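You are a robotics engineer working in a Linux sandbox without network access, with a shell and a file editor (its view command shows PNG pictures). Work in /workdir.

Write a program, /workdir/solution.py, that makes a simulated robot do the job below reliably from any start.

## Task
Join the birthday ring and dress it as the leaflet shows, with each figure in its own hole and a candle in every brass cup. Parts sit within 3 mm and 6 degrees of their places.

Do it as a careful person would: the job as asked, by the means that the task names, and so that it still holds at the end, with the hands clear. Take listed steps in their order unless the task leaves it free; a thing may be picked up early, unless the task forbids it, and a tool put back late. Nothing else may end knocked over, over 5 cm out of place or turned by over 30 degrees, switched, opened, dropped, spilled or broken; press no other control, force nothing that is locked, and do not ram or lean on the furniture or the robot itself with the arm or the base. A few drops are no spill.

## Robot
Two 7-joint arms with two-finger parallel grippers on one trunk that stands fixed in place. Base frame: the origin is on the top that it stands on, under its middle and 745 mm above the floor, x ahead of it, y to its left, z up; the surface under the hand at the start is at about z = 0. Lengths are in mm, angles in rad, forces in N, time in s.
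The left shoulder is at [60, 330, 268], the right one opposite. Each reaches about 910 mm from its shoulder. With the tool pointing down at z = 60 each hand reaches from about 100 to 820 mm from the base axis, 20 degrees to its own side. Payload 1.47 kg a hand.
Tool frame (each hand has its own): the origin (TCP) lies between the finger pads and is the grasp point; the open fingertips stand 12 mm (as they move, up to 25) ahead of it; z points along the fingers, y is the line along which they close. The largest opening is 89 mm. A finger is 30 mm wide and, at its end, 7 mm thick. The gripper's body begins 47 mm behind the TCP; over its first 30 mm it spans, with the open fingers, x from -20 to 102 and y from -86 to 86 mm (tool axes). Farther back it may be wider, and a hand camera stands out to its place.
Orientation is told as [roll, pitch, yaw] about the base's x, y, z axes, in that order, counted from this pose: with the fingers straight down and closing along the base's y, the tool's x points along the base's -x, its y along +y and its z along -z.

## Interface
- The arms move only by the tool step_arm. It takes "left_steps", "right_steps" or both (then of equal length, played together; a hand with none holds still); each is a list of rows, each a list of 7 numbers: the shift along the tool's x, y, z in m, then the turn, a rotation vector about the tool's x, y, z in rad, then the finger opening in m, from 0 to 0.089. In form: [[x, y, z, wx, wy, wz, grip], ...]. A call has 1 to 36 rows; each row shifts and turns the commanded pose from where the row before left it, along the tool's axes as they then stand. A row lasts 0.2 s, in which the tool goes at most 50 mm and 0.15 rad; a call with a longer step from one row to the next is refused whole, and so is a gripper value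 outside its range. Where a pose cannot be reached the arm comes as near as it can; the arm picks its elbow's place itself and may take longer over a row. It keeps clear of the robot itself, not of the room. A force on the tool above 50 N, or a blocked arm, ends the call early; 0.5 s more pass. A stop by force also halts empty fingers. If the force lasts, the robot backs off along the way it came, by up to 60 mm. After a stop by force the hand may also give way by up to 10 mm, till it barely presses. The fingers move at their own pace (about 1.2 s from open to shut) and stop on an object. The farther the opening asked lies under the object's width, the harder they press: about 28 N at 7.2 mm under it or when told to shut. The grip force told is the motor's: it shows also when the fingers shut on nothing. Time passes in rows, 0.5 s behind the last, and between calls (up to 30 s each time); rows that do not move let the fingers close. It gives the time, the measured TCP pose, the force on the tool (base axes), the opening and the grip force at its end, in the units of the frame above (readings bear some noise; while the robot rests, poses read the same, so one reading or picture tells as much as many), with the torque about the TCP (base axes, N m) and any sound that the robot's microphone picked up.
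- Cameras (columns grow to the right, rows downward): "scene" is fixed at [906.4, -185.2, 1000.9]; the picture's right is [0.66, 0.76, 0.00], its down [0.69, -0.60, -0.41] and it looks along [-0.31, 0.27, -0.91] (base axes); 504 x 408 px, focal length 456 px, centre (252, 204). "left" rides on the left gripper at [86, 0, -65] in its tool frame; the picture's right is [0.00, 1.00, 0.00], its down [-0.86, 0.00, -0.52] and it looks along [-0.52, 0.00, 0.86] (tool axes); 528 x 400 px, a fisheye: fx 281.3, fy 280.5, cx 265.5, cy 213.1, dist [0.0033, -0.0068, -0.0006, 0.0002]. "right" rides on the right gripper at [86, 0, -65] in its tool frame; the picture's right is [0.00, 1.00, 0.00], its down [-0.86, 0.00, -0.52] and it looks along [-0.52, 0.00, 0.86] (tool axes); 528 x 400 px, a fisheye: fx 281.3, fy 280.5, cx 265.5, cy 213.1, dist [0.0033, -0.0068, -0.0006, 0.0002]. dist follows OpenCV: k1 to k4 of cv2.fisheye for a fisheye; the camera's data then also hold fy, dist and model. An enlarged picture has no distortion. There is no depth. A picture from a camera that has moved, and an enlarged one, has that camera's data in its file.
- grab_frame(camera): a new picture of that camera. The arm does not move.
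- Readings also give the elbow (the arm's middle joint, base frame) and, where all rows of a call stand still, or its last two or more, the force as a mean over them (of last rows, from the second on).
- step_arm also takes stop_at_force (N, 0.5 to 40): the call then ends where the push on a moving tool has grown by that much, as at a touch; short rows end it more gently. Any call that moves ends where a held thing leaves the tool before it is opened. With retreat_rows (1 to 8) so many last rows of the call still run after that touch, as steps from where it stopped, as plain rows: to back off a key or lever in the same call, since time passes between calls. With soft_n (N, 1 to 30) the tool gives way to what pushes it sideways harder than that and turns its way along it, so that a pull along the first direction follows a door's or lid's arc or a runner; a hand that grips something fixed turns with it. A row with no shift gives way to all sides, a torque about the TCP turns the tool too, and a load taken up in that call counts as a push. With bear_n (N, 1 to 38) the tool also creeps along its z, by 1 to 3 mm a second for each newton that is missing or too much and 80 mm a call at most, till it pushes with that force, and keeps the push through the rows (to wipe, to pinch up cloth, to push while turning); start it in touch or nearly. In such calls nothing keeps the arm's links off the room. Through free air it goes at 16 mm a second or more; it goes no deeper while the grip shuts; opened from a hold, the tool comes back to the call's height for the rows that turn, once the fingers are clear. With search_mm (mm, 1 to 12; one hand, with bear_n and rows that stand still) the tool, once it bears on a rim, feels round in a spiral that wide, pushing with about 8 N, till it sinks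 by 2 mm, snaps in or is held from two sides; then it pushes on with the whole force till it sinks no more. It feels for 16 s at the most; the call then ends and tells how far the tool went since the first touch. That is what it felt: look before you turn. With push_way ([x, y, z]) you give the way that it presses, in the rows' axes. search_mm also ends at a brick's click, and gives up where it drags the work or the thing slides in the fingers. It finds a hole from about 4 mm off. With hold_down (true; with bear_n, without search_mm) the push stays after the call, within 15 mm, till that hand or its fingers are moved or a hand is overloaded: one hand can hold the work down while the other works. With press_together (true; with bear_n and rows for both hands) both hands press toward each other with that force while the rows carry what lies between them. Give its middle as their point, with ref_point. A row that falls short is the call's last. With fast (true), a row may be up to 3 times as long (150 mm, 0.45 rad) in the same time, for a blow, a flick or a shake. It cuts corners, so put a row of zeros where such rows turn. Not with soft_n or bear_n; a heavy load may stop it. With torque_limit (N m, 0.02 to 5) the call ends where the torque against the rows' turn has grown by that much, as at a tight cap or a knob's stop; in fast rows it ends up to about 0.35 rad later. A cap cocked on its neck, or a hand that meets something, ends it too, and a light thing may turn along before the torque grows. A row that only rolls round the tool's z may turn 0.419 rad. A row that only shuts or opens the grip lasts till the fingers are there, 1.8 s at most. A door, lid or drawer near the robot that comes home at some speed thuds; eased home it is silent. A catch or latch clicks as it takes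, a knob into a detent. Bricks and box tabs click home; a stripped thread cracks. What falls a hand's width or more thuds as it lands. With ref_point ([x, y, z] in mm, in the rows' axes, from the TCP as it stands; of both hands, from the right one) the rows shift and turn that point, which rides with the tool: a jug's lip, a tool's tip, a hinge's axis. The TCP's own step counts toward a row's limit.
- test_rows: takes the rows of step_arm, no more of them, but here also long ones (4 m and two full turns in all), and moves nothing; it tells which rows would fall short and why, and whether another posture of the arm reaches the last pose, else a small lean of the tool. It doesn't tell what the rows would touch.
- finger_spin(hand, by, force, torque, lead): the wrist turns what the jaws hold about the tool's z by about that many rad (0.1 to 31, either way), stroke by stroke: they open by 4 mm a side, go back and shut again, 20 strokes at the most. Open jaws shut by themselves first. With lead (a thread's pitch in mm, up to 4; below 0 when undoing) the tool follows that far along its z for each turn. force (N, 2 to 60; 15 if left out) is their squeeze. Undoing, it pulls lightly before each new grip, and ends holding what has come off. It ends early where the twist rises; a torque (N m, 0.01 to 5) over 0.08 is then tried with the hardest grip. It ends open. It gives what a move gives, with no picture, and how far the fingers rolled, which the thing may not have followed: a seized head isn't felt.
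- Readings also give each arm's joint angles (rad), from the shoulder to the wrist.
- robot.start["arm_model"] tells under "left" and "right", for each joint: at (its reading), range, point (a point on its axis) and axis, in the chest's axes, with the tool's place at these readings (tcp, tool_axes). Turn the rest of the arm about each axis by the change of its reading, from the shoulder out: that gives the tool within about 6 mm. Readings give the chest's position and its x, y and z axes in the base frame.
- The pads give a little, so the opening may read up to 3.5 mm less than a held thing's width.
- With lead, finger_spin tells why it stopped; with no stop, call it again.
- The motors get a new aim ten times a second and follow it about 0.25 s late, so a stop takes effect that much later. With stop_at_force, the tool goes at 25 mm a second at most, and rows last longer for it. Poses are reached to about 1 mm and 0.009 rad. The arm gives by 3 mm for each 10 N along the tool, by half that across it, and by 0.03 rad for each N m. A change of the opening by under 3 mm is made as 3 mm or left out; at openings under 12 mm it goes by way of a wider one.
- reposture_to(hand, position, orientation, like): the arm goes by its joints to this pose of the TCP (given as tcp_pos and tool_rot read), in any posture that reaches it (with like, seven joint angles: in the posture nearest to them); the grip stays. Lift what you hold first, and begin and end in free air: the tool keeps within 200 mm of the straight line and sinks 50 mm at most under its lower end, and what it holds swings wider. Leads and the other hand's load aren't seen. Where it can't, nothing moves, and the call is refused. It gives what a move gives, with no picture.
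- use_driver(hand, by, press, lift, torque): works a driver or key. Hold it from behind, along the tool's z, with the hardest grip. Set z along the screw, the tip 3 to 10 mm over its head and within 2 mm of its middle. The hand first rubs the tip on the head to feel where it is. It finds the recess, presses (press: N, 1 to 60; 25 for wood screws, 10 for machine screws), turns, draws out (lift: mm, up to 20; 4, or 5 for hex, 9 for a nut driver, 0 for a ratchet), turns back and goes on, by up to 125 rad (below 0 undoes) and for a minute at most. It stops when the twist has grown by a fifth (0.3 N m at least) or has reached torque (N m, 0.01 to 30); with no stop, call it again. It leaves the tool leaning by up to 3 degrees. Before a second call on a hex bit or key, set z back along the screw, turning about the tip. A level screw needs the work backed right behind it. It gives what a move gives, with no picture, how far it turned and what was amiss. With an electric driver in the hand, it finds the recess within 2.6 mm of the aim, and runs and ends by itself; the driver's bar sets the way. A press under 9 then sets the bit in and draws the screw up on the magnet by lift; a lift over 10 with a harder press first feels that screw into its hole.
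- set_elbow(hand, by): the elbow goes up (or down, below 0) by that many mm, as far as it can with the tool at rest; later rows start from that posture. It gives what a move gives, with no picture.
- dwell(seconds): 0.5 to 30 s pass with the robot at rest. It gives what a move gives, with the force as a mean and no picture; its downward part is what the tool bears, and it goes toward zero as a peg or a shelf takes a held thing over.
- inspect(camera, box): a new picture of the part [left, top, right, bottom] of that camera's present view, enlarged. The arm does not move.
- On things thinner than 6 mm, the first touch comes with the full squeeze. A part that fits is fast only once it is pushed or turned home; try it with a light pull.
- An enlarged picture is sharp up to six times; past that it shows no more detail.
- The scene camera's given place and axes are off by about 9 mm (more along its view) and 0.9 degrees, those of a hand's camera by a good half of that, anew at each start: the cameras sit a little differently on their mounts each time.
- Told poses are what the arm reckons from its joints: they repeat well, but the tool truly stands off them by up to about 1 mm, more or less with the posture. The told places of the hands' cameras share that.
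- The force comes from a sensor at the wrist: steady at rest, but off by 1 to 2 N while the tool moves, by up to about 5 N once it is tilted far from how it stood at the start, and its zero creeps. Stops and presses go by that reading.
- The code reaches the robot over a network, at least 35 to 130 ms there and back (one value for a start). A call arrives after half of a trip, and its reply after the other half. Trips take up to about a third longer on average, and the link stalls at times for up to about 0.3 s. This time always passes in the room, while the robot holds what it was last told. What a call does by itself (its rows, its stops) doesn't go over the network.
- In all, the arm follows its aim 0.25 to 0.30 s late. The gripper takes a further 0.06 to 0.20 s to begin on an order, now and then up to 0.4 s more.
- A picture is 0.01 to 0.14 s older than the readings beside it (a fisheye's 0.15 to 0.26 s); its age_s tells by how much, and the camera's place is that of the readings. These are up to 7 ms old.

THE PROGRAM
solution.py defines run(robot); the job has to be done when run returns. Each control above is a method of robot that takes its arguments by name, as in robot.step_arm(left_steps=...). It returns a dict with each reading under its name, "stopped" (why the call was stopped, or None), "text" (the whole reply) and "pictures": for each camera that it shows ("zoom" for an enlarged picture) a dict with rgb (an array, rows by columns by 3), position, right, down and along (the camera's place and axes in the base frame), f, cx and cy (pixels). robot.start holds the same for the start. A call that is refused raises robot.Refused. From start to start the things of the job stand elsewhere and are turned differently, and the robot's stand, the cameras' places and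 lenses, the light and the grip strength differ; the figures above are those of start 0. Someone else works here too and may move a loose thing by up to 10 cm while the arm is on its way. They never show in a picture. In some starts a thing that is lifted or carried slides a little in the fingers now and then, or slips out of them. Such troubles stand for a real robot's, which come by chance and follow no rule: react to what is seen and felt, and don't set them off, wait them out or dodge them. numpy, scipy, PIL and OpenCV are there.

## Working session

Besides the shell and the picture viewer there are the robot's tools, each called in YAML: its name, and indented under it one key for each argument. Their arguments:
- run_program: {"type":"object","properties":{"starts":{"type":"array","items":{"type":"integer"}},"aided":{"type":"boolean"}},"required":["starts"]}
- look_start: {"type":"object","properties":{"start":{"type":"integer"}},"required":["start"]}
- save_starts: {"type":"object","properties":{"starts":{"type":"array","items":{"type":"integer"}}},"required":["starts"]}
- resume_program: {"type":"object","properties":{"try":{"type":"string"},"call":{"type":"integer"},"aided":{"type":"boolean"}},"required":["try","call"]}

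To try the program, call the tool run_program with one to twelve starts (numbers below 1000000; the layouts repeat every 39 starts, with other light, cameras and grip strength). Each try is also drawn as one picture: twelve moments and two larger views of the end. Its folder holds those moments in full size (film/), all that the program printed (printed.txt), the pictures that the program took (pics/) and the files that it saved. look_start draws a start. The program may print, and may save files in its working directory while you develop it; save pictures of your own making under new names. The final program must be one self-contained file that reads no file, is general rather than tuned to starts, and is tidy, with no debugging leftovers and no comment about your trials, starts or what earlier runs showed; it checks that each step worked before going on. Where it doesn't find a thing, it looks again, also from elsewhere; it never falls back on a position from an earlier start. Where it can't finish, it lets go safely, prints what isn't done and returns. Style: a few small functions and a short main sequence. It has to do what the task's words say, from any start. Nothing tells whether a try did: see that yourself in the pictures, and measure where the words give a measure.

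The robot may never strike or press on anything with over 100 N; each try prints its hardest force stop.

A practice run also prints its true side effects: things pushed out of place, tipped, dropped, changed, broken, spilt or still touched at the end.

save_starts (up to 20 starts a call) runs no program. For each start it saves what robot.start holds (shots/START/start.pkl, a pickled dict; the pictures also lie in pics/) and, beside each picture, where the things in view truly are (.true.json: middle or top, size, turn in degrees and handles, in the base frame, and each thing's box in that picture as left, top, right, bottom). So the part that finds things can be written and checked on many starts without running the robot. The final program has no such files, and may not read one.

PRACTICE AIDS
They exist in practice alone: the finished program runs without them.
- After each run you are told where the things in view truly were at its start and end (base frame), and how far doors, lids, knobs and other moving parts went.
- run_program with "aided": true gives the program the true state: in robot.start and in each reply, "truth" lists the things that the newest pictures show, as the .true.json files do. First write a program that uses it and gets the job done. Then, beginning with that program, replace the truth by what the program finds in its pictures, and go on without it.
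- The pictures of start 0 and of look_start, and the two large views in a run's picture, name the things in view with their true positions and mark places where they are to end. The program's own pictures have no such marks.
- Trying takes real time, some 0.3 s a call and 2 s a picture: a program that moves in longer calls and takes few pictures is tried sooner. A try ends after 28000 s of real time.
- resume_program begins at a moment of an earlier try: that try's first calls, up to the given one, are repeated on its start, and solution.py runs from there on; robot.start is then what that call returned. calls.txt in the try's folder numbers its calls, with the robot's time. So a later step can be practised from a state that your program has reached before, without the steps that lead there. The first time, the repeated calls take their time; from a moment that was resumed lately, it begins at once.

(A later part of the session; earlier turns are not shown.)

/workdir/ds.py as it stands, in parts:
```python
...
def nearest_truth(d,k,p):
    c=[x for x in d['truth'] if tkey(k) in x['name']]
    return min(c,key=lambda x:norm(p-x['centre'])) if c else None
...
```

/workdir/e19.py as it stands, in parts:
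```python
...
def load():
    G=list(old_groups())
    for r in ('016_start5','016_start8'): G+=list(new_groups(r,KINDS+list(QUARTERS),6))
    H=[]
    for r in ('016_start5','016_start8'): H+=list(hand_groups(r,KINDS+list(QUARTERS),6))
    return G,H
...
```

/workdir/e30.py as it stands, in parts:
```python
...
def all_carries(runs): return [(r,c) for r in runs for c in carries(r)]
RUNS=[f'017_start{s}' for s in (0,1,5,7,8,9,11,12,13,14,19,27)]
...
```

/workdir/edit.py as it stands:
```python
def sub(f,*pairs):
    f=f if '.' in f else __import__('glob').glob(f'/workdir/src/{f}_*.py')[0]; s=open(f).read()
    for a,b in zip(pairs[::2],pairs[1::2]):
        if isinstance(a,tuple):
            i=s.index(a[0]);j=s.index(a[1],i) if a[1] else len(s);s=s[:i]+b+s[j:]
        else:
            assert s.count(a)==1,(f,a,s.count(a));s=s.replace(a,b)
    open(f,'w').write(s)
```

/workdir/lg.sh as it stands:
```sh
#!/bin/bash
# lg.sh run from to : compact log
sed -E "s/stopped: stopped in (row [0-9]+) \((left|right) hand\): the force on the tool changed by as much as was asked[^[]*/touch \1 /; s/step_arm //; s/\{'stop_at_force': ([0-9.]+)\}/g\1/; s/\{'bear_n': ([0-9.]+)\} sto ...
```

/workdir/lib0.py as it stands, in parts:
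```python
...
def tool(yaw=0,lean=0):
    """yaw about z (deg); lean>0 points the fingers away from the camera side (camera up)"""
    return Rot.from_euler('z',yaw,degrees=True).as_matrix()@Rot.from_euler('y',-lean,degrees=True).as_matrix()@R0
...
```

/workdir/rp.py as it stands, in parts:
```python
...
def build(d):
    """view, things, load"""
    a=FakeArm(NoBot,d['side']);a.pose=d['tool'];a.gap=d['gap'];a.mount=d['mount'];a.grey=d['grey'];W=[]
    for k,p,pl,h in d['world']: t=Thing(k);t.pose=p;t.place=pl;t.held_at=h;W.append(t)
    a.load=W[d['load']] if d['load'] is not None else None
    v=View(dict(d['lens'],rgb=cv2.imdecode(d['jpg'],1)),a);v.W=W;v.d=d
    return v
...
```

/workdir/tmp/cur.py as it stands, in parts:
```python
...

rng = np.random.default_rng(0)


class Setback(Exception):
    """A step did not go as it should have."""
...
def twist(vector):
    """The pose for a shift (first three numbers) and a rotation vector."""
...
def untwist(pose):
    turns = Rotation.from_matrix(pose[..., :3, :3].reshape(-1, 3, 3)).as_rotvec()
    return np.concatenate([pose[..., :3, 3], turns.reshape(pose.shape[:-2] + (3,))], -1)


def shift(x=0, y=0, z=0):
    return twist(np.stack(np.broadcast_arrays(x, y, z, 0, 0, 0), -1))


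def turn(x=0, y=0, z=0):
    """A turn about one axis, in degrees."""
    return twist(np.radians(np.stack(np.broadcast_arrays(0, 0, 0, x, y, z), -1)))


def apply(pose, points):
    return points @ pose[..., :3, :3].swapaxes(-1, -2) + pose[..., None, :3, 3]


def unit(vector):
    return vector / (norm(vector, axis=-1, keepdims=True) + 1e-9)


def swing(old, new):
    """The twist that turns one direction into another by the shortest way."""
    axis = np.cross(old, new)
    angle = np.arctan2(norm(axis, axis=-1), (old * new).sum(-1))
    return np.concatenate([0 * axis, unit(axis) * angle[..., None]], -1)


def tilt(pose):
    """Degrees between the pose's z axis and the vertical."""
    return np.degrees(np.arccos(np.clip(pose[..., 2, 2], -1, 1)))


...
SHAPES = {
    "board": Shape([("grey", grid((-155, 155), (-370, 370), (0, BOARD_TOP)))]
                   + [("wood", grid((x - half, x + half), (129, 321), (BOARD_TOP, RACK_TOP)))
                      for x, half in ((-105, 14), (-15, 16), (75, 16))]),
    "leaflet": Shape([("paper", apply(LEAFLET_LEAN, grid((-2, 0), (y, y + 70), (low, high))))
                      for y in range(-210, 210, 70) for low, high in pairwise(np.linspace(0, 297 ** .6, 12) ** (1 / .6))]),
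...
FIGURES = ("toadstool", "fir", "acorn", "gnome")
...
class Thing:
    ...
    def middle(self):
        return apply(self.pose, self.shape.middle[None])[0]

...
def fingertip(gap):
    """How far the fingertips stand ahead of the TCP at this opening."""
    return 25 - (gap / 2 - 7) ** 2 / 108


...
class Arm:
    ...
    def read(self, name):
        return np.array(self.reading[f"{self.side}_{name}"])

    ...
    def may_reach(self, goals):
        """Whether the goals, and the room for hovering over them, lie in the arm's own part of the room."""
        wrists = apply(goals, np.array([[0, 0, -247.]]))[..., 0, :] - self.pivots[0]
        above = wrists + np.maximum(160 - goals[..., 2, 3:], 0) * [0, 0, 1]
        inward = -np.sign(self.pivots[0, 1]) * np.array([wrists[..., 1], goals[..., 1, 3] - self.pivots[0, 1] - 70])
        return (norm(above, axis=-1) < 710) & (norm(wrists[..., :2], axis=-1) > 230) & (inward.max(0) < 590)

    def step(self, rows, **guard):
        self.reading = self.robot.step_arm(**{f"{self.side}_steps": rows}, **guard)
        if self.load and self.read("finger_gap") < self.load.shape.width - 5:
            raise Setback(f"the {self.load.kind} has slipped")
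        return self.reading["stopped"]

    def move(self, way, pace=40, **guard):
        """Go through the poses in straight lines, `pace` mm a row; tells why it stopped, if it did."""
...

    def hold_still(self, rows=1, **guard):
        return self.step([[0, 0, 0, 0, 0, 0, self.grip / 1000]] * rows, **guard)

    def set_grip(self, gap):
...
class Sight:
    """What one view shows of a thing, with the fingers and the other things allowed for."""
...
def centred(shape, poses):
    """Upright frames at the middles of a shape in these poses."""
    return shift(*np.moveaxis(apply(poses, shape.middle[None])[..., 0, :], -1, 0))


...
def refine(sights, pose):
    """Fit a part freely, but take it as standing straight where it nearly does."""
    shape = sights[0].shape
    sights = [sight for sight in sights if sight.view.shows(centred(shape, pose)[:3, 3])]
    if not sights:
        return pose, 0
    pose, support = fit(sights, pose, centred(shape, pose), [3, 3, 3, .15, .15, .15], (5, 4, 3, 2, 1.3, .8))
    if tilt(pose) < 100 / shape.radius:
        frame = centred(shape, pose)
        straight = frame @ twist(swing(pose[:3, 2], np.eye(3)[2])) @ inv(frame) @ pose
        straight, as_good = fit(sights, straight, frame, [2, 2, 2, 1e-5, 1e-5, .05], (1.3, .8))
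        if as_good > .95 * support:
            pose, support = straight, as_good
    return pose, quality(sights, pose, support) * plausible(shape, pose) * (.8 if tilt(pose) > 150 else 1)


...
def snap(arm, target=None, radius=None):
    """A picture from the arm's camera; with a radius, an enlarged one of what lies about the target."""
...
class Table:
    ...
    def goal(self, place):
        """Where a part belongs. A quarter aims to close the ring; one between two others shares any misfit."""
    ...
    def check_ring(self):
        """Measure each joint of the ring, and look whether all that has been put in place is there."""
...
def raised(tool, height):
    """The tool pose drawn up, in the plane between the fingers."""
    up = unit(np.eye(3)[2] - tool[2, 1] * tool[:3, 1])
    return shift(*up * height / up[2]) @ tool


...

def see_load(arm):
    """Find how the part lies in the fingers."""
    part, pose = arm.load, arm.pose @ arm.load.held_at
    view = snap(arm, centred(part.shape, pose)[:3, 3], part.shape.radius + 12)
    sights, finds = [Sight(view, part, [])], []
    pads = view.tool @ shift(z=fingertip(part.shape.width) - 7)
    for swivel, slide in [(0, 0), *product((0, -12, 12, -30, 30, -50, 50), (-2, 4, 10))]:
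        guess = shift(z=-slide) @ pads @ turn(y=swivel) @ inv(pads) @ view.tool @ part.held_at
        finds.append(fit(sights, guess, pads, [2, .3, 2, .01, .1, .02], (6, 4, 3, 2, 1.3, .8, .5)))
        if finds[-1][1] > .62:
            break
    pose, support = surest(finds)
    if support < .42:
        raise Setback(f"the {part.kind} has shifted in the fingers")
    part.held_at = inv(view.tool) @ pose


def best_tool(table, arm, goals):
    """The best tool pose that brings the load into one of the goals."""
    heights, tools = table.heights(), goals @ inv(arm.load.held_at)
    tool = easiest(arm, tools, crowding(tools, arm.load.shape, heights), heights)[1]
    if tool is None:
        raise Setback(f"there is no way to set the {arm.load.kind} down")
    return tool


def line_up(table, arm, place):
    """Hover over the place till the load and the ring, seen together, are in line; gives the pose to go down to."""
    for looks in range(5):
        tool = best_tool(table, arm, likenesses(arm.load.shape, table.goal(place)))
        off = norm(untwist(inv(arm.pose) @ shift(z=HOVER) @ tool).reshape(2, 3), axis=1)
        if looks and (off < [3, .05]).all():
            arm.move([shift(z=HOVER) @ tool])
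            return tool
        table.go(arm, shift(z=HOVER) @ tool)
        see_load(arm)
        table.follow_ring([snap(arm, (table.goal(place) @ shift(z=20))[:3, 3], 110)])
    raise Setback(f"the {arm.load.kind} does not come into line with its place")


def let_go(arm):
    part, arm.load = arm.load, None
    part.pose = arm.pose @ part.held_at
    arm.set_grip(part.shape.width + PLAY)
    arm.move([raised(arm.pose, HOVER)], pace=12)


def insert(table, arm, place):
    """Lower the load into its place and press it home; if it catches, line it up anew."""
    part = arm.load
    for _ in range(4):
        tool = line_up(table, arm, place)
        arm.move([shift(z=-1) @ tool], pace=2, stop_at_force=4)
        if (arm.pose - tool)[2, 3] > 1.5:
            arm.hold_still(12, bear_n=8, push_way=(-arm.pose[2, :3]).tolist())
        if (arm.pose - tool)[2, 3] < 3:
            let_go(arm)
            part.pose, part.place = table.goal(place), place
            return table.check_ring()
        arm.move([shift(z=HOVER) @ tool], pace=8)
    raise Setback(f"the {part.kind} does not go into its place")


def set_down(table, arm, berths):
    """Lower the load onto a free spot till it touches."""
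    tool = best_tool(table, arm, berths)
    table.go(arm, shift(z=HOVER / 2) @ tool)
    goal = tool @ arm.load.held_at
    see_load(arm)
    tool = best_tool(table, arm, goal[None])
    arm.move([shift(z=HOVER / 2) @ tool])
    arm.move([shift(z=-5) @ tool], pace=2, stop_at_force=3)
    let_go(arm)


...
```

resume_program:
  try: "017_start0"
  call: 400

```text
start 0: the program ran to its end; ended at 949 s after 2 calls; force stops 0; side effects: br toadstool is still touched; picture: runs/019_start0/film.png
truly, at the start (base frame, mm): yellow ring quarter middle [519.0, -265.0, 19.0], turned 90.0 degrees; red ring quarter middle [637.0, -156.0, 19.0], turned -149.0 degrees; blue ring quarter middle [424.0, -265.0, 19.0], turned 90.0 degrees; brass candle cup middle [666.0, 254.0, 23.0], turned 33.0 degrees; brass candle cup middle [448.0, 301.0, 23.0], turned 177.0 degrees; brass candle cup middle [477.0, 195.0, 23.0], turned 135.0 degrees; brass candle cup middle [512.0, 309.0, 23.0], turned -33.0 degrees; birthday candle middle [420.0, 94.0, 49.0], turned 90.0 degrees; birthday candle middle [420.0, 148.0, 49.0], turned 90.0 degrees; birthday candle middle [420.0, 202.0, 49.0], turned 90.0 degrees; birthday candle middle [420.0, 256.0, 49.0], turned 90.0 degrees; turned toadstool figure middle [560.0, 200.0, 31.0], turned -143.0 degrees; turned fir figure middle [519.0, 32.0, 44.0], turned 47.0 degrees; turned acorn figure middle [598.0, 345.0, 30.0], turned -127.0 degrees; turned gnome figure middle [646.0, 157.0, 45.0], turned -55.0 degrees; green ring quarter middle [425.0, -50.0, 19.0], turned 90.0 degrees
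truly, at the end (base frame, mm): yellow ring quarter middle [488.0, -133.0, 19.0], turned -176.0 degrees; red ring quarter middle [556.0, -58.0, 19.0], turned -88.0 degrees; blue ring quarter middle [483.0, 9.0, 19.0], turned 4.0 degrees; brass candle cup middle [559.0, -88.0, 31.0], turned 9.0 degrees; brass candle cup middle [459.0, -138.0, 31.0], turned 132.0 degrees; brass candle cup middle [412.0, -36.0, 31.0], turned 99.0 degrees; brass candle cup middle [513.0, 14.0, 31.0], turned -78.0 degrees; birthday candle middle [420.0, 94.0, 49.0], turned 90.0 degrees; birthday candle middle [420.0, 148.0, 49.0], turned 90.0 degrees; birthday candle middle [420.0, 202.0, 49.0], turned 90.0 degrees; birthday candle middle [420.0, 256.0, 49.0], turned 90.0 degrees; turned toadstool figure middle [419.0, -84.0, 50.0], turned -80.0 degrees; turned fir figure middle [636.0, 22.0, 44.0], turned 78.0 degrees; turned acorn figure middle [598.0, 345.0, 30.0], turned -127.0 degrees; turned gnome figure middle [646.0, 157.0, 45.0], turned -54.0 degrees; green ring quarter middle [415.0, -67.0, 19.0], turned 92.0 degrees
left 929.5 [415.5, -95.6, 76.9] [-0.1, -0.5, 1.2]
941.9 [413.5, -98.2, 70.8] [0.4, -0.5, 1.1] 36.7 stopped in row 3 (left hand): it sank and bears again, or is held from two sides; the commanded pose is now the measured one
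["left joints allow a turn about the tool's z of: [5.585, -1.222]", 'the left tool went since the first touch: [-1.9, -2.3, -5.9]', 'stopped in row 3 (left hand): it sank and bears again, or is held from two sides; the commanded pose is now the measured one']
948.7 [414.6, -92.6, 64.0] [0.4, 0.0, 0.8] 36.7 stopped in row 3 (left hand): it sank and bears again, or is held from two sides; the commanded pose is now the measured one
["left joints allow a turn about the tool's z of: [5.76, -0.698]", 'the left tool went since the first touch: [0.9, 5.7, -6.8]', 'stopped in row 3 (left hand): it sank and bears again, or is held from two sides; the commanded pose is now the measured one']
```

```bash
cd /workdir && export OMP_NUM_THREADS=1; cat > e31.py <<'E'
from e30 import *
def steady(v,p0,lee):
    sh=v.load.shape;mid=centred(sh,p0);x,_,z=(inv(v.tool)@mid-inv(v.tool)@v.camera)[:3,3]
    fr=v.tool@shift(z=fingertip(sh.width)-7)@turn(y=np.degrees(np.arctan2(x,z)))
    return fit([Sight(v,v.load,[])],p0,fr,lee,(3,2,1.3,.8,.5))
if __name__=='__main__':
  st={}
  for run,c in all_carries(RUNS):
    h0=c[0]['world'][c[0]['load']][3];k=c[0]['world'][c[0]['load']][0];sh=SHAPES[k];o=[]
    for d in c[:1]:
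        v=build(d);S=[Sight(v,v.load,[])];pads=v.tool@shift(z=fingertip(sh.width)-7);p0=v.tool@h0;x=nearest_truth(d,k,apply(p0,sh.middle[None])[0])
        a,sa=steady(v,p0,[1,.3,.1,.01,.006,.01]);b,sb=fit(S,p0,pads,[2,.3,2,.01,.1,.02],(6,4,3,2,1.3,.8,.5))
        cv=lambda p:(untwist(inv(pads)@p@inv(p0)@pads)*[1,1,1,57,57,57])[[0,2,4]]
        ch=lambda p:','.join(f'{u:.1f}' for u in cv(p))
        ev=lambda p:np.r_[(v.tool[:3,:3].T@(apply(p,sh.middle[None])[0]-x['centre']))[[0,2]],tilt(p)-x["tilt"]]
        er=lambda p:'?' if x is None else ','.join(f'{u:.1f}' for u in ev(p))
        if sb-sa>.1 or sa<.5 or abs(cv(b)).max()>2.5: print(run[9:],d['n'],k[:3],f'phi{np.degrees(np.arctan2(h0[0,2],-h0[2,2])):.0f}',len(c),f'e0 {er(p0)} [{ch(a)} s{sa:.2f} e{er(a)}|{ch(b)} s{sb:.2f} e{er(b)}]')
        elif x: st.setdefault('q' if k in QUARTERS else 'fig' if k in FIGURES else k,[]).append(np.r_[sa,sb,ev(p0)[0],ev(a)[0],ev(b)[0],cv(a)])
  for k,a in st.items(): print(k,len(a),np.mean(a,0).round(2),np.std(a,0).round(2))
E
python e31.py
```

```text
0 65 cup phi-0 1 e0 0.4,-0.1,0.5 [-0.0,-0.0,-0.0 s0.48 e0.3,-0.1,0.3|-0.6,0.5,-1.7 s0.43 e-0.6,0.4,1.8]
0 83 cup phi-0 2 e0 1.3,-0.4,-0.7 [-0.3,-0.3,-0.0 s0.59 e0.9,-0.7,-0.8|-2.9,2.9,2.4 s0.43 e-1.2,2.5,1.5]
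0 94 cup phi-0 1 e0 1.4,0.4,0.5 [-0.8,-0.7,-0.1 s0.62 e0.7,-0.4,0.5|-2.7,1.5,1.0 s0.41 e-1.1,1.8,0.6]
0 103 toa phi50 5 e0 0.3,0.1,-0.8 [0.6,0.6,0.0 s0.69 e0.9,0.7,-0.8|3.1,-0.7,2.5 s0.76 e3.8,-0.5,1.7]
0 161 gno phi-0 1 e0 0.2,0.1,0.1 [-0.6,-0.8,0.1 s0.63 e-0.4,-0.6,0.6|-0.0,-1.3,0.1 s0.77 e0.2,-1.2,0.8]
0 170 can phi-0 6 e0 0.9,0.3,0.2 [-0.5,-0.5,-0.1 s0.49 e0.4,-0.2,0.4|-1.3,-0.1,-0.0 s0.49 e-0.4,0.2,0.3]
1 72 blu phi-0 1 e0 0.7,0.9,0.1 [-0.6,-0.7,-0.3 s0.41 e0.2,0.1,0.4|-0.6,-0.6,-1.1 s0.44 e0.2,0.0,1.2]
1 108 cup phi-0 1 e0 -0.2,-1.4,-1.6 [0.9,0.9,0.0 s0.32 e0.7,-0.5,-1.7|-0.5,3.0,1.2 s0.34 e-0.5,1.7,-0.5]
1 158 cup phi50 1 e0 0.1,-0.5,-1.0 [0.6,0.6,0.0 s0.27 e0.7,0.1,-0.5|1.4,-0.3,0.4 s0.45 e1.6,-0.7,1.0]
1 200 gno phi-0 5 e0 -0.3,0.9,0.2 [-0.4,-0.4,-0.0 s0.37 e-0.7,0.5,1.1|-1.5,-0.7,-0.0 s0.37 e-1.8,0.3,1.5]
1 229 gno phi70 1 e0 2.2,-0.2,-0.7 [-0.3,-0.3,-0.0 s0.18 e1.9,-0.5,-0.5|-1.0,0.0,-1.9 s0.35 e1.3,0.0,2.4]
5 52 yel phi-0 1 e0 -0.7,0.4,0.2 [0.2,0.2,-0.3 s0.62 e-0.4,0.6,0.5|1.2,-0.4,-0.4 s0.82 e0.6,-0.0,0.6]
5 70 blu phi-0 2 e0 1.9,-0.5,-0.6 [-0.1,-0.1,0.0 s0.37 e2.1,-0.7,-0.4|-2.4,-0.1,0.0 s0.61 e0.0,-0.6,-0.5]
7 33 fir phi-100 1 e0 -0.5,-0.9,-0.0 [0.5,0.4,-0.1 s0.57 e-0.0,-0.5,-0.1|1.6,-0.9,0.3 s0.85 e1.1,-1.9,0.3]
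7 165 gno phi-0 2 e0 -1.5,-0.6,-0.7 [0.3,0.4,0.0 s0.51 e-1.2,-0.2,0.0|1.5,-0.1,0.5 s0.65 e-0.1,-0.7,0.1]
11 50 red phi-0 2 e0 -4.3,1.2,0.0 [-0.2,-0.3,-0.0 s0.49 e-4.5,1.0,0.1|3.3,-1.6,-0.5 s0.77 e-1.2,-0.4,0.5]
12 123 toa phi-0 1 e0 -0.1,-0.6,-0.7 [0.1,0.1,0.1 s0.55 e-0.0,-0.5,-0.8|0.9,-0.6,1.1 s0.66 e1.0,-1.2,-0.1]
12 132 fir phi-0 2 e0 -0.2,0.2,0.1 [0.4,0.4,0.0 s0.46 e0.2,0.6,0.5|1.3,-0.5,-0.1 s0.61 e1.1,-0.3,0.5]
12 152 gno phi-0 5 e0 0.1,1.7,-0.9 [-0.9,-1.1,0.0 s0.57 e-0.8,0.6,-0.6|-0.1,-2.1,-0.8 s0.72 e0.2,-0.4,-0.1]
13 30 yel phi-0 1 e0 -0.7,-1.8,0.1 [0.2,0.2,0.1 s0.59 e-0.5,-1.5,0.1|-0.9,1.2,0.1 s0.75 e-1.6,-0.6,0.1]
13 118 toa phi-0 1 e0 0.7,-2.1,0.3 [0.2,0.2,0.1 s0.68 e1.0,-1.9,0.1|-0.4,1.1,1.4 s0.78 e0.5,-1.1,1.3]
14 41 yel phi-0 1 e0 0.5,-1.4,0.3 [0.1,0.1,0.1 s0.54 e0.7,-1.2,0.2|-1.2,1.0,-0.0 s0.71 e-0.6,-0.4,0.3]
14 97 cup phi-0 1 e0 -1.5,0.3,0.2 [0.2,0.2,0.1 s0.65 e-1.2,0.5,0.2|-1.8,2.7,2.0 s0.44 e-2.9,2.9,1.9]
27 39 red phi-0 2 e0 -2.9,1.1,-0.8 [0.1,0.1,-0.4 s0.65 e-2.8,1.2,-0.4|0.9,-0.5,-0.8 s0.78 e-2.1,0.6,-0.1]
fig 29 [0.65 0.69 0.15 0.24 0.47 0.09 0.08 0.02] [0.06 0.06 0.98 0.89 0.91 0.49 0.51 0.06]
q 31 [ 0.7   0.72  0.04  0.06  0.08  0.01 -0.01 -0.13] [0.07 0.07 0.74 0.79 0.68 0.41 0.42 0.12]
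cup 36 [ 0.64  0.65  0.07 -0.11  0.1  -0.17 -0.16 -0.03] [0.06 0.09 0.94 0.71 0.72 0.5  0.44 0.03]
candle 21 [ 0.69  0.71  0.24  0.17  0.43 -0.07 -0.07  0.01] [0.06 0.07 0.63 0.69 0.87 0.26 0.24 0.03]
```

```bash
cd /workdir && export OMP_NUM_THREADS=1 && python - <<'E'
from edit import sub
sub('f',("def see_load(arm):","def best_tool("),'''def see_load(arm):
    """Find how the part lies in the fingers.

    One picture tells little about distance, so the part is taken to have slid
    along the line of sight, or to have swivelled, only if that fits clearly better.
    """
    part, middle = arm.load, centred(arm.load.shape, arm.load.held_at)
    view = snap(arm, (arm.pose @ middle)[:3, 3], part.shape.radius + 12)
    sights, as_taken = [Sight(view, part, [])], view.tool @ part.held_at
    pads = view.tool @ shift(z=fingertip(part.shape.width) - 7)
    along_sight = pads @ twist(swing(UP, unit((middle - CAMERA)[:3, 3])))
    pose, support = fit(sights, as_taken, along_sight, [1, .3, .1, .01, .006, .01], (3, 2, 1.3, .8, .5))
    for swivel, slide in [(0, 0), *product((0, -12, 12, -30, 30, -50, 50), (-2, 4, 10))]:
        guess = shift(z=-slide) @ pads @ turn(y=swivel) @ inv(pads) @ as_taken
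        slid = fit(sights, guess, pads, [2, .3, 2, .01, .1, .02], (6, 4, 3, 2, 1.3, .8, .5))
        if slid[1] > max(support + .1, .5 * bool(slide)):
            pose, support = slid
        if support > .55:
            break
    if support < .2:
        raise Setback(f"the {part.kind} has shifted in the fingers")
    part.held_at = inv(view.tool) @ pose


''',
("def insert(","def set_down("),'''def press_home(arm, tool):
    """Go down to the tool pose, giving way where a rim pushes the load aside; tells whether it got there."""
    arm.move([shift(z=HOVER) @ tool])
    free_force, aside = arm.read("force"), np.zeros(3)
    arm.move([shift(z=-1) @ tool], pace=2, stop_at_force=4)
    for _ in range(4):
        if (arm.pose - tool)[2, 3] < 1.5:
            break
        rows = [[*step, 0, 0, 0, 0] for step in [(aside @ arm.pose[:3, :3] / 1000).tolist()] + [[0, 0, 0]] * 7]
        arm.step(rows, bear_n=7, push_way=(-arm.pose[2, :3]).tolist())
        push = arm.read("force") - free_force
        aside = unit(push * [1, 1, 0]) * .8 * (norm(push[:2]) > 1.5)
        if push[2] > 4 and not aside.any():
            break
    return (arm.pose - tool)[2, 3] < 3


def insert(table, arm, place):
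    """Put the load into its place. If it catches, line it up anew and try a little nearer and farther."""
    part = arm.load
    for nearer in (0, 0, 2, -2):
        tool = line_up(table, arm, place)
        to_camera = unit(((tool @ CAMERA) - table.goal(place))[:3, 3] * [1, 1, 0])
        if press_home(arm, shift(*nearer * to_camera) @ tool):
            let_go(arm)
            part.pose, part.place = table.goal(place), place
            return table.check_ring()
        arm.move([shift(z=HOVER) @ tool], pace=8)
    raise Setback(f"the {part.kind} does not go into its place")


''',
"""            arm.move([shift(z=HOVER) @ tool])
            return tool
""","""            return tool
""",
"unit(np.eye(3)[2] - tool[2, 1]","unit(UP - tool[2, 1]")
sub('d',"swing(pose[:3, 2], np.eye(3)[2])","swing(pose[:3, 2], UP)")
sub('a',"rng = np.random.default_rng(0)\n","rng = np.random.default_rng(0)\nUP = np.array([0., 0, 1])\n")
sub('b',"np.maximum(160 - goals[..., 2, 3:], 0) * [0, 0, 1]","np.maximum(160 - goals[..., 2, 3:], 0) * UP",
'''    def hold_still(self, rows=1, **guard):
        return self.step([[0, 0, 0, 0, 0, 0, self.grip / 1000]] * rows, **guard)
''','''    def hold_still(self):
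        self.step([[0, 0, 0, 0, 0, 0, self.grip / 1000]])
''')
E
W=150 ./lg.sh 017_start27 | grep -v "ring 1\|lined up\|  load\|fills True" | head -90
```

```text
 90 c37 v10 calibrated [466.6,48.3,9.0] t0 h179.7 [err [0.2,-1.9,0] T0] [[-1.8,5.0,-12.2,0.2,-0.1,0.6],[1.7,-1.6,-7.5,-0.6,0,0.3]]
 163 c64 v22 find fir [394.4,336.2,18.2] t101 h-149.7 [err [0,2.7,-2.5] T100]
 163 c64 v22 find gnome [561.8,384.1,16.0] t60 h-54.0 [err [1.1,1.2,0] T59]
 163 c64 v22 survey 65s board [575.9,50.4,0] t0 h-0.2 leaflet [384.5,51.6,0] t0 h-1.6
 210 c73 v25 ring 3 [-0.1,0.6,0.2,0,0,0] q=0.93
 210 c73 v25 == advance yellow green
 242 c84 v28 locate yellow [559.9,-167.0,8.9] t0 h179.7 q=0.93 [err [-0.5,-2.2,-0.1] T0]
 242 c84 v28 plan yellow 1 right cost 1.1 lean 0 phi 0 hold at [0,0,16.0] 0s
 254 c91 v29 took yellow [0.2,-0.1,0,0,0,0] q=0.92 gap 44.8
 259 c94 v30 load [0.5,0.7,-0.1,0.1,-0.5,0.3] s=0.74 gap 44.8 [err [1.2,-1.9,0.1] T0]
 291 c111 v34 ring 3 [0,1.9,0.1,0,0,0.3] q=0.86
 291 c111 v34 == advance red yellow
 312 c121 v37 locate red [704.1,-83.2,8.4] t0 h-60.6 q=0.90 [err [0,-2.6,-0.6] T0]
 312 c121 v37 plan red 1 right cost 1.6 lean 0 phi 0 hold at [0,0,16.0] 0s
 324 c128 v38 took red [0.2,-0.2,0,0,0,0.1] q=0.90 gap 44.8
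 328 c131 v39 load [0.9,0.2,-0.5,0,-0.8,-0.1] s=0.78 gap 44.8 [err [0.4,-2.1,-0.6] T1]
 332 c136 v41 load [-0.3,0,-0.1,0,0,0] s=0.78 gap 44.8 [err [0.7,-1.6,0.1] T1]
 365 c153 v45 ring 3 [-0.4,2.0,0.2,0,0,0.3] q=0.84
 365 c153 v45 == advance blue red
 390 c164 v48 locate blue [466.8,-195.7,8.8] t0 h-17.3 q=0.94 [err [-0.4,-2.0,-0.2] T0]
 390 c164 v48 plan blue 1 left cost 1.7 lean 0 phi 0 hold at [-16.0,-2.0,16.0] 0s
 409 c172 v49 {} stopped: stopped in row 3 (left hand): the held thing left the tool; the commanded pose is now the measured one [469.8,-178.2,69.0] [
 409 c172 v49 !! SETBACK in step the blue has slipped q=0.81
 409 c172 v49 put_away
 411 c173 v49 !! SETBACK in step the blue has slipped q=0.81
 414 c174 v49 g3 touch row 14 [513.9,-158.6,33.9] [-0.6,-0.1,0.6] 0.0 
 504 c204 v61 find blue [452.0,-196.1,9.5] t2 h-5.5 [err [0.1,-1.2,0.3] T0]
 559 c214 v64 locate gnome [640.1,418.0,24.8] t106 h96.7 q=0.89 [err [0.5,1.4,1.1] T106]
 559 c214 v64 find gnome [640.1,418.0,24.8] t106 h96.7 [err [0.5,1.4,1.1] T106]
 559 c214 v64 survey 39s board [576.0,49.8,0] t0 h-0.2 leaflet [382.6,51.7,0] t0 h-1.8
 578 c223 v67 ring 3 [-0.1,2.1,0.2,0,0,0.2] q=0.89
 578 c223 v67 == advance blue red
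 610 c234 v70 locate blue [451.7,-196.6,8.8] t0 h-5.8 q=0.94 [err [0.1,-1.6,-0.2] T0]
 610 c234 v70 plan blue 1 right cost 1.4 lean 0 phi 0 hold at [-16.0,-2.0,16.0] 0s
 621 c241 v71 took blue [-0.2,-0.1,0,0,0,0.1] q=0.92 gap 44.5
 626 c244 v72 load [0.1,-0.3,0.1,0,0,1.0] s=0.65 gap 44.5 [err [0.8,-2.6,-0.6] T0]
 630 c249 v74 load [0,0.1,0.2,-0.1,0,0.1] s=0.66 gap 44.5 [err [0.9,-1.9,-0.7] T1]
 634 c253 v75 g4 touch row 11 [528.5,124.2,54.6] [-0.3,0.3,0.1] 44.5 
 637 c254 v75 bear8 [529.2,124.7,36.8] [-1.5,-0.6,7.7] 44.5 
 671 c268 v78 ring 3 [1.1,3.3,0.6,0,0,0] q=0.85
 671 c268 v78 == advance cup green
 688 c277 v81 locate cup [704.0,257.2,9.7] t0 h-176.0 q=0.89 [err [1.0,1.2,0.9] T0]
 688 c277 v81 plan cup 24 left cost 1.2 lean 0 phi 0 hold at [0,0,20.0] 0s
 698 c284 v82 took cup [-0.2,-0.2,0,0,0,0] q=0.95 gap 19.4
 702 c287 v83 load [1.2,0.5,-0.4,0,-0.5,0] s=0.63 gap 19.4 [err [0,0.6,1.2] T0]
 708 c292 v85 load [-0.6,-0.4,-0.5,-0.1,0.1,-0.1] s=0.60 gap 19.4 [err [0.6,0.4,1.5] T1]
 715 c296 v86 g4 touch row 17 [473.4,80.5,59.7] [-1.1,-1.1,-0.2] 19.4 
 734 c307 v89 ring 3 [0.5,0.5,0,0,0,-0.1] q=0.90
 734 c307 v89 == advance cup yellow
 752 c316 v92 locate cup [618.8,338.3,9.7] t0 h173.0 q=0.86 [err [0.8,1.3,0.9] T0]
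 752 c316 v92 plan cup 24 left cost 1.5 lean 0 phi 0 hold at [0,0,20.0] 0s
 763 c323 v93 took cup [0.1,-0.3,0,0,0,0] q=0.90 gap 20.5
 767 c326 v94 load [1.4,0.4,-0.7,0.1,-0.2,0] s=0.70 gap 20.5 [err [0.2,0,1.5] T1]
 796 c342 v98 ring 3 [0.4,0.6,-0.3,0,0,0.1] q=0.86
 830 c353 v101 locate cup [516.7,-24.5,17.1] t0 h119.8 q=0.86 [err [0.7,-1.5,0.3] T0]
 830 c353 v101 == advance cup red
 853 c364 v104 locate cup [718.8,407.4,9.7] t0 h114.4 q=0.90 [err [0.8,1.4,0.9] T0]
 853 c364 v104 plan cup 24 left cost 1.2 lean 0 phi 0 hold at [0,0,20.0] 0s
 864 c371 v105 took cup [-0.1,-0.2,0,0,0,0] q=0.92 gap 20.5
 868 c374 v106 load [0.4,-0.4,-1.2,0.1,-0.4,0] s=0.69 gap 20.5 [err [1.6,1.0,1.5] T0]
 891 c389 v110 ring 3 [0.1,-0.3,0.2,0,0,-0.1] q=0.90
 891 c389 v110 == advance cup blue
 911 c398 v113 locate cup [555.9,433.6,0.5] t0 h112.4 q=0.88 [err [0.9,1.6,0.7] T0]
 911 c398 v113 plan cup 24 left cost 1.2 lean 0 phi 0 hold at [0,0,20.0] 0s
 923 c405 v114 took cup [-0.2,-0.2,0,0,0,0] q=0.92 gap 19.4
 927 c408 v115 load [-0.5,-0.7,-1.4,-0.1,-0.3,0] s=0.54 gap 19.4 [err [1.0,0.6,1.4] T0]
 934 c412 v116 g4 touch row 17 [576.8,123.3,58.9] [-0.3,-1.7,-0.6] 19.4 
 955 c423 v119 ring 3 [0.5,0.1,-0.1,0,0,-0.1] q=0.87
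 955 c423 v119 fills False cup yellow [-1.2,-0.7,-1.3] t7 h0.0 q=0.66 [err [0.4,2.3,-0.4] T0]
 980 c433 v122 locate cup [516.4,-24.5,16.7] t0 h54.0 q=0.86 [err [0.4,-1.5,0] T0]
 980 c433 v122 == advance toadstool green
 1005 c444 v125 locate toadstool [639.3,451.7,1.8] t0 h47.8 q=0.85 [err [1.3,1.7,1.8] T0]
 1005 c444 v125 plan toadstool 24 left cost 1.3 lean 0 phi 0 hold at [0,0,16.0] 0s
 1016 c451 v126 took toadstool [-0.2,-0.1,0,0,0,0] q=0.73 gap 38.0
 1021 c454 v127 load [-0.9,-0.2,0.3,-0.1,0.9,0] s=0.78 gap 38.0 [err [1.2,1.1,1.1] T1]
 1027 c458 v128 g4 touch row 17 [474.8,20.1,77.7] [-0.3,-1.4,-0.5] 38.0 
 1047 c470 v131 ring 3 [0,0.4,0.1,0,0,0] q=0.88
 1047 c470 v131 == advance fir yellow
 1076 c480 v134 locate fir [395.2,334.4,19.4] t100 h7.6 q=0.90 [err [0.8,1.1,-0.7] T100]
 1076 c480 v134 plan fir 24 right cost 12.5 lean 60 phi 40 hold at [-8.0,0,22.0] 1s
 1094 c483 v134 fell short right [-190.27,-93.41,111.41,0,0.11,0] [0.65,0.63,1.0,1.51,-1.46,1.53,1.88]
 1094 c483 v134 !! SETBACK in travel the right hand did not get there: it fell short q=0.90
 1181 c511 v146 find gnome [702.0,512.5,14.3] t93 h-20.2 [err [0.6,2.0,0.5] T94]
 1181 c511 v146 survey 29s board [576.5,49.8,0] t0 h-0.2 leaflet [351.7,56.5,0] t0 h7.1
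 1225 c520 v149 ring 3 [-0.3,1.5,-0.3,0,0,0.2] q=0.89
 1225 c520 v149 == advance fir yellow
 1243 c529 v152 locate fir [395.0,334.6,19.5] t100 h2.0 q=0.88 [err [0.5,1.3,-0.4] T100]
 1243 c529 v152 plan fir 24 right cost 10.4 lean 60 phi 40 hold at [-8.0,0,22.0] 1s
 1256 c532 v152 fell short right [-143.23,-132.61,77.06,0,0.16,0] [-0.84,-0.86,1.82,1.84,0,0.69,1.27]
 1256 c532 v152 !! SETBACK in travel the right hand did not get there: it fell short q=0.88
```

```bash
cd /workdir && export OMP_NUM_THREADS=1 && grep -n "width" src/*.py | cut -c1-170; cat truth.py; sed -n 1,30p e12.py; python - <<'E'
from off import *
for k in FIGURES+('cup','candle'): print(k,[round(float(tilt(r))) for r in SHAPES[k].rests])
E
```

```text
src/a_model.py:91:    rims are the edges of its holes. It is gripped across `width`, at one of
src/a_model.py:95:    def __init__(self, pieces, rims=(), holds=(), width=0, is_round=False):
src/a_model.py:97:        self.holds, self.width, self.is_round = holds, width, is_round
src/a_model.py:128:def turned(grip_height, width, *sections, rims=()):
src/a_model.py:132:    return Shape(pieces, rims, [shift(z=grip_height)], width, is_round=True)
src/b_hand.py:151:        if self.load and self.read("finger_gap") < self.load.shape.width - 5:
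src/f_work.py:12:    tip, ways = fingertip(shape.width), []
src/f_work.py:18:        if not ((abs(y) > shape.width / 2 + 1.5) & (abs(x) < 17) & (z < tip + 2)).any():
src/f_work.py:44:        points = np.vstack([hand_points(shape.width + play, margin) for play in (0, PLAY)])
src/f_work.py:82:    arm.grip = shape.width + PLAY
src/f_work.py:97:    if abs(arm.read("finger_gap") - shape.width) > 4:
src/f_work.py:112:    pads = view.tool @ shift(z=fingertip(part.shape.width) - 7)
src/f_work.py:152:    arm.set_grip(part.shape.width + PLAY)
src/f_work.py:270:    arm.set_grip(part.shape.width + PLAY)
import json
def truth(s):
    T={}
    for c in ['scene','left','right']:
        for t in json.load(open(f'/workdir/shots/{s}/pics/000_{c}.true.json'))['things']:
            T[(t['name'],tuple(t['centre']))]=t
    return [T[k] for k in sorted(T)]
from off import *
M=pickle.load(open('tmp/mounts.pkl','rb'))
def truthworld(s):
    _,bx,by,lf,_=KNOWN[s]; out=[]
    b=Thing('board');b.pose=shift(bx,by);g=Thing('green');g.pose=shift(bx-108.6,by,9)@turn(z=180);out=[b,g];b.ok=g.ok=True
    for x in truth(s):
        n=x['name']
        if 'green' in n: continue
        k='leaflet' if 'leaflet' in n else 'cup' if 'cup' in n else 'candle' if 'candle' in n else n.split()[0] if 'quarter' in n else n.split()[1]
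        t=Thing(k);t.ok=x['tilt']<1;t.tilt=x['tilt'];t.centre=x['centre']
        if k=='leaflet': t.pose=shift(*x['centre'][:2])@turn(z=x['yaw']-90)@shift(96)
        elif 'quarter' in n: t.pose=shift(*x['centre'][:2],x['centre'][2]-10)@turn(z=x['yaw']+90)@shift(8.6)
        else: t.pose=shift(*x['centre'][:2],x['foot_top_z'][0]) if t.ok else shift(*x['centre'])@shift(*-t.shape.middle)
        out.append(t)
    return out
if __name__=='__main__':
  D={}
  for s in STARTS:
    arms,V=loadviews(s);W=truthworld(s)
    for h,a in arms.items(): a.mount,a.grey=M[s,h]
    b=W[0].pose
    for v in V:
        if v.tag=='over': continue
        P=[apply(b,grid((-150,175),(-560,560),(0,)))];lab=['table'];top=[0]
        for t in W:
            if not t.ok: P.append(t.middle+grid(*[(-t.shape.radius,t.shape.radius)]*2,(-20,20)));lab.append('bad');top.append(500);continue
            for p,c in t.shape.pieces: c=apply(t.pose,c);P.append(c);lab.append(p+':'+t.kind);top.append(c[:,2].max())
        for bx in finger_boxes(v.gap): P.append(apply(v.tool,grid(*bx)));lab.append('black:hand');top.append(600)
        P.append(apply(v.tool,grid(*BODY_BOXES[0])));lab.append('bad');top.append(700)
        names=sorted(set(lab));im=np.full(v.size,-1,np.float32)
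toadstool [0, 75]
fir [0, 100]
acorn [0, 84]
gnome [0, 93]
cup [0, 63, 110]
candle [0, 90]
```

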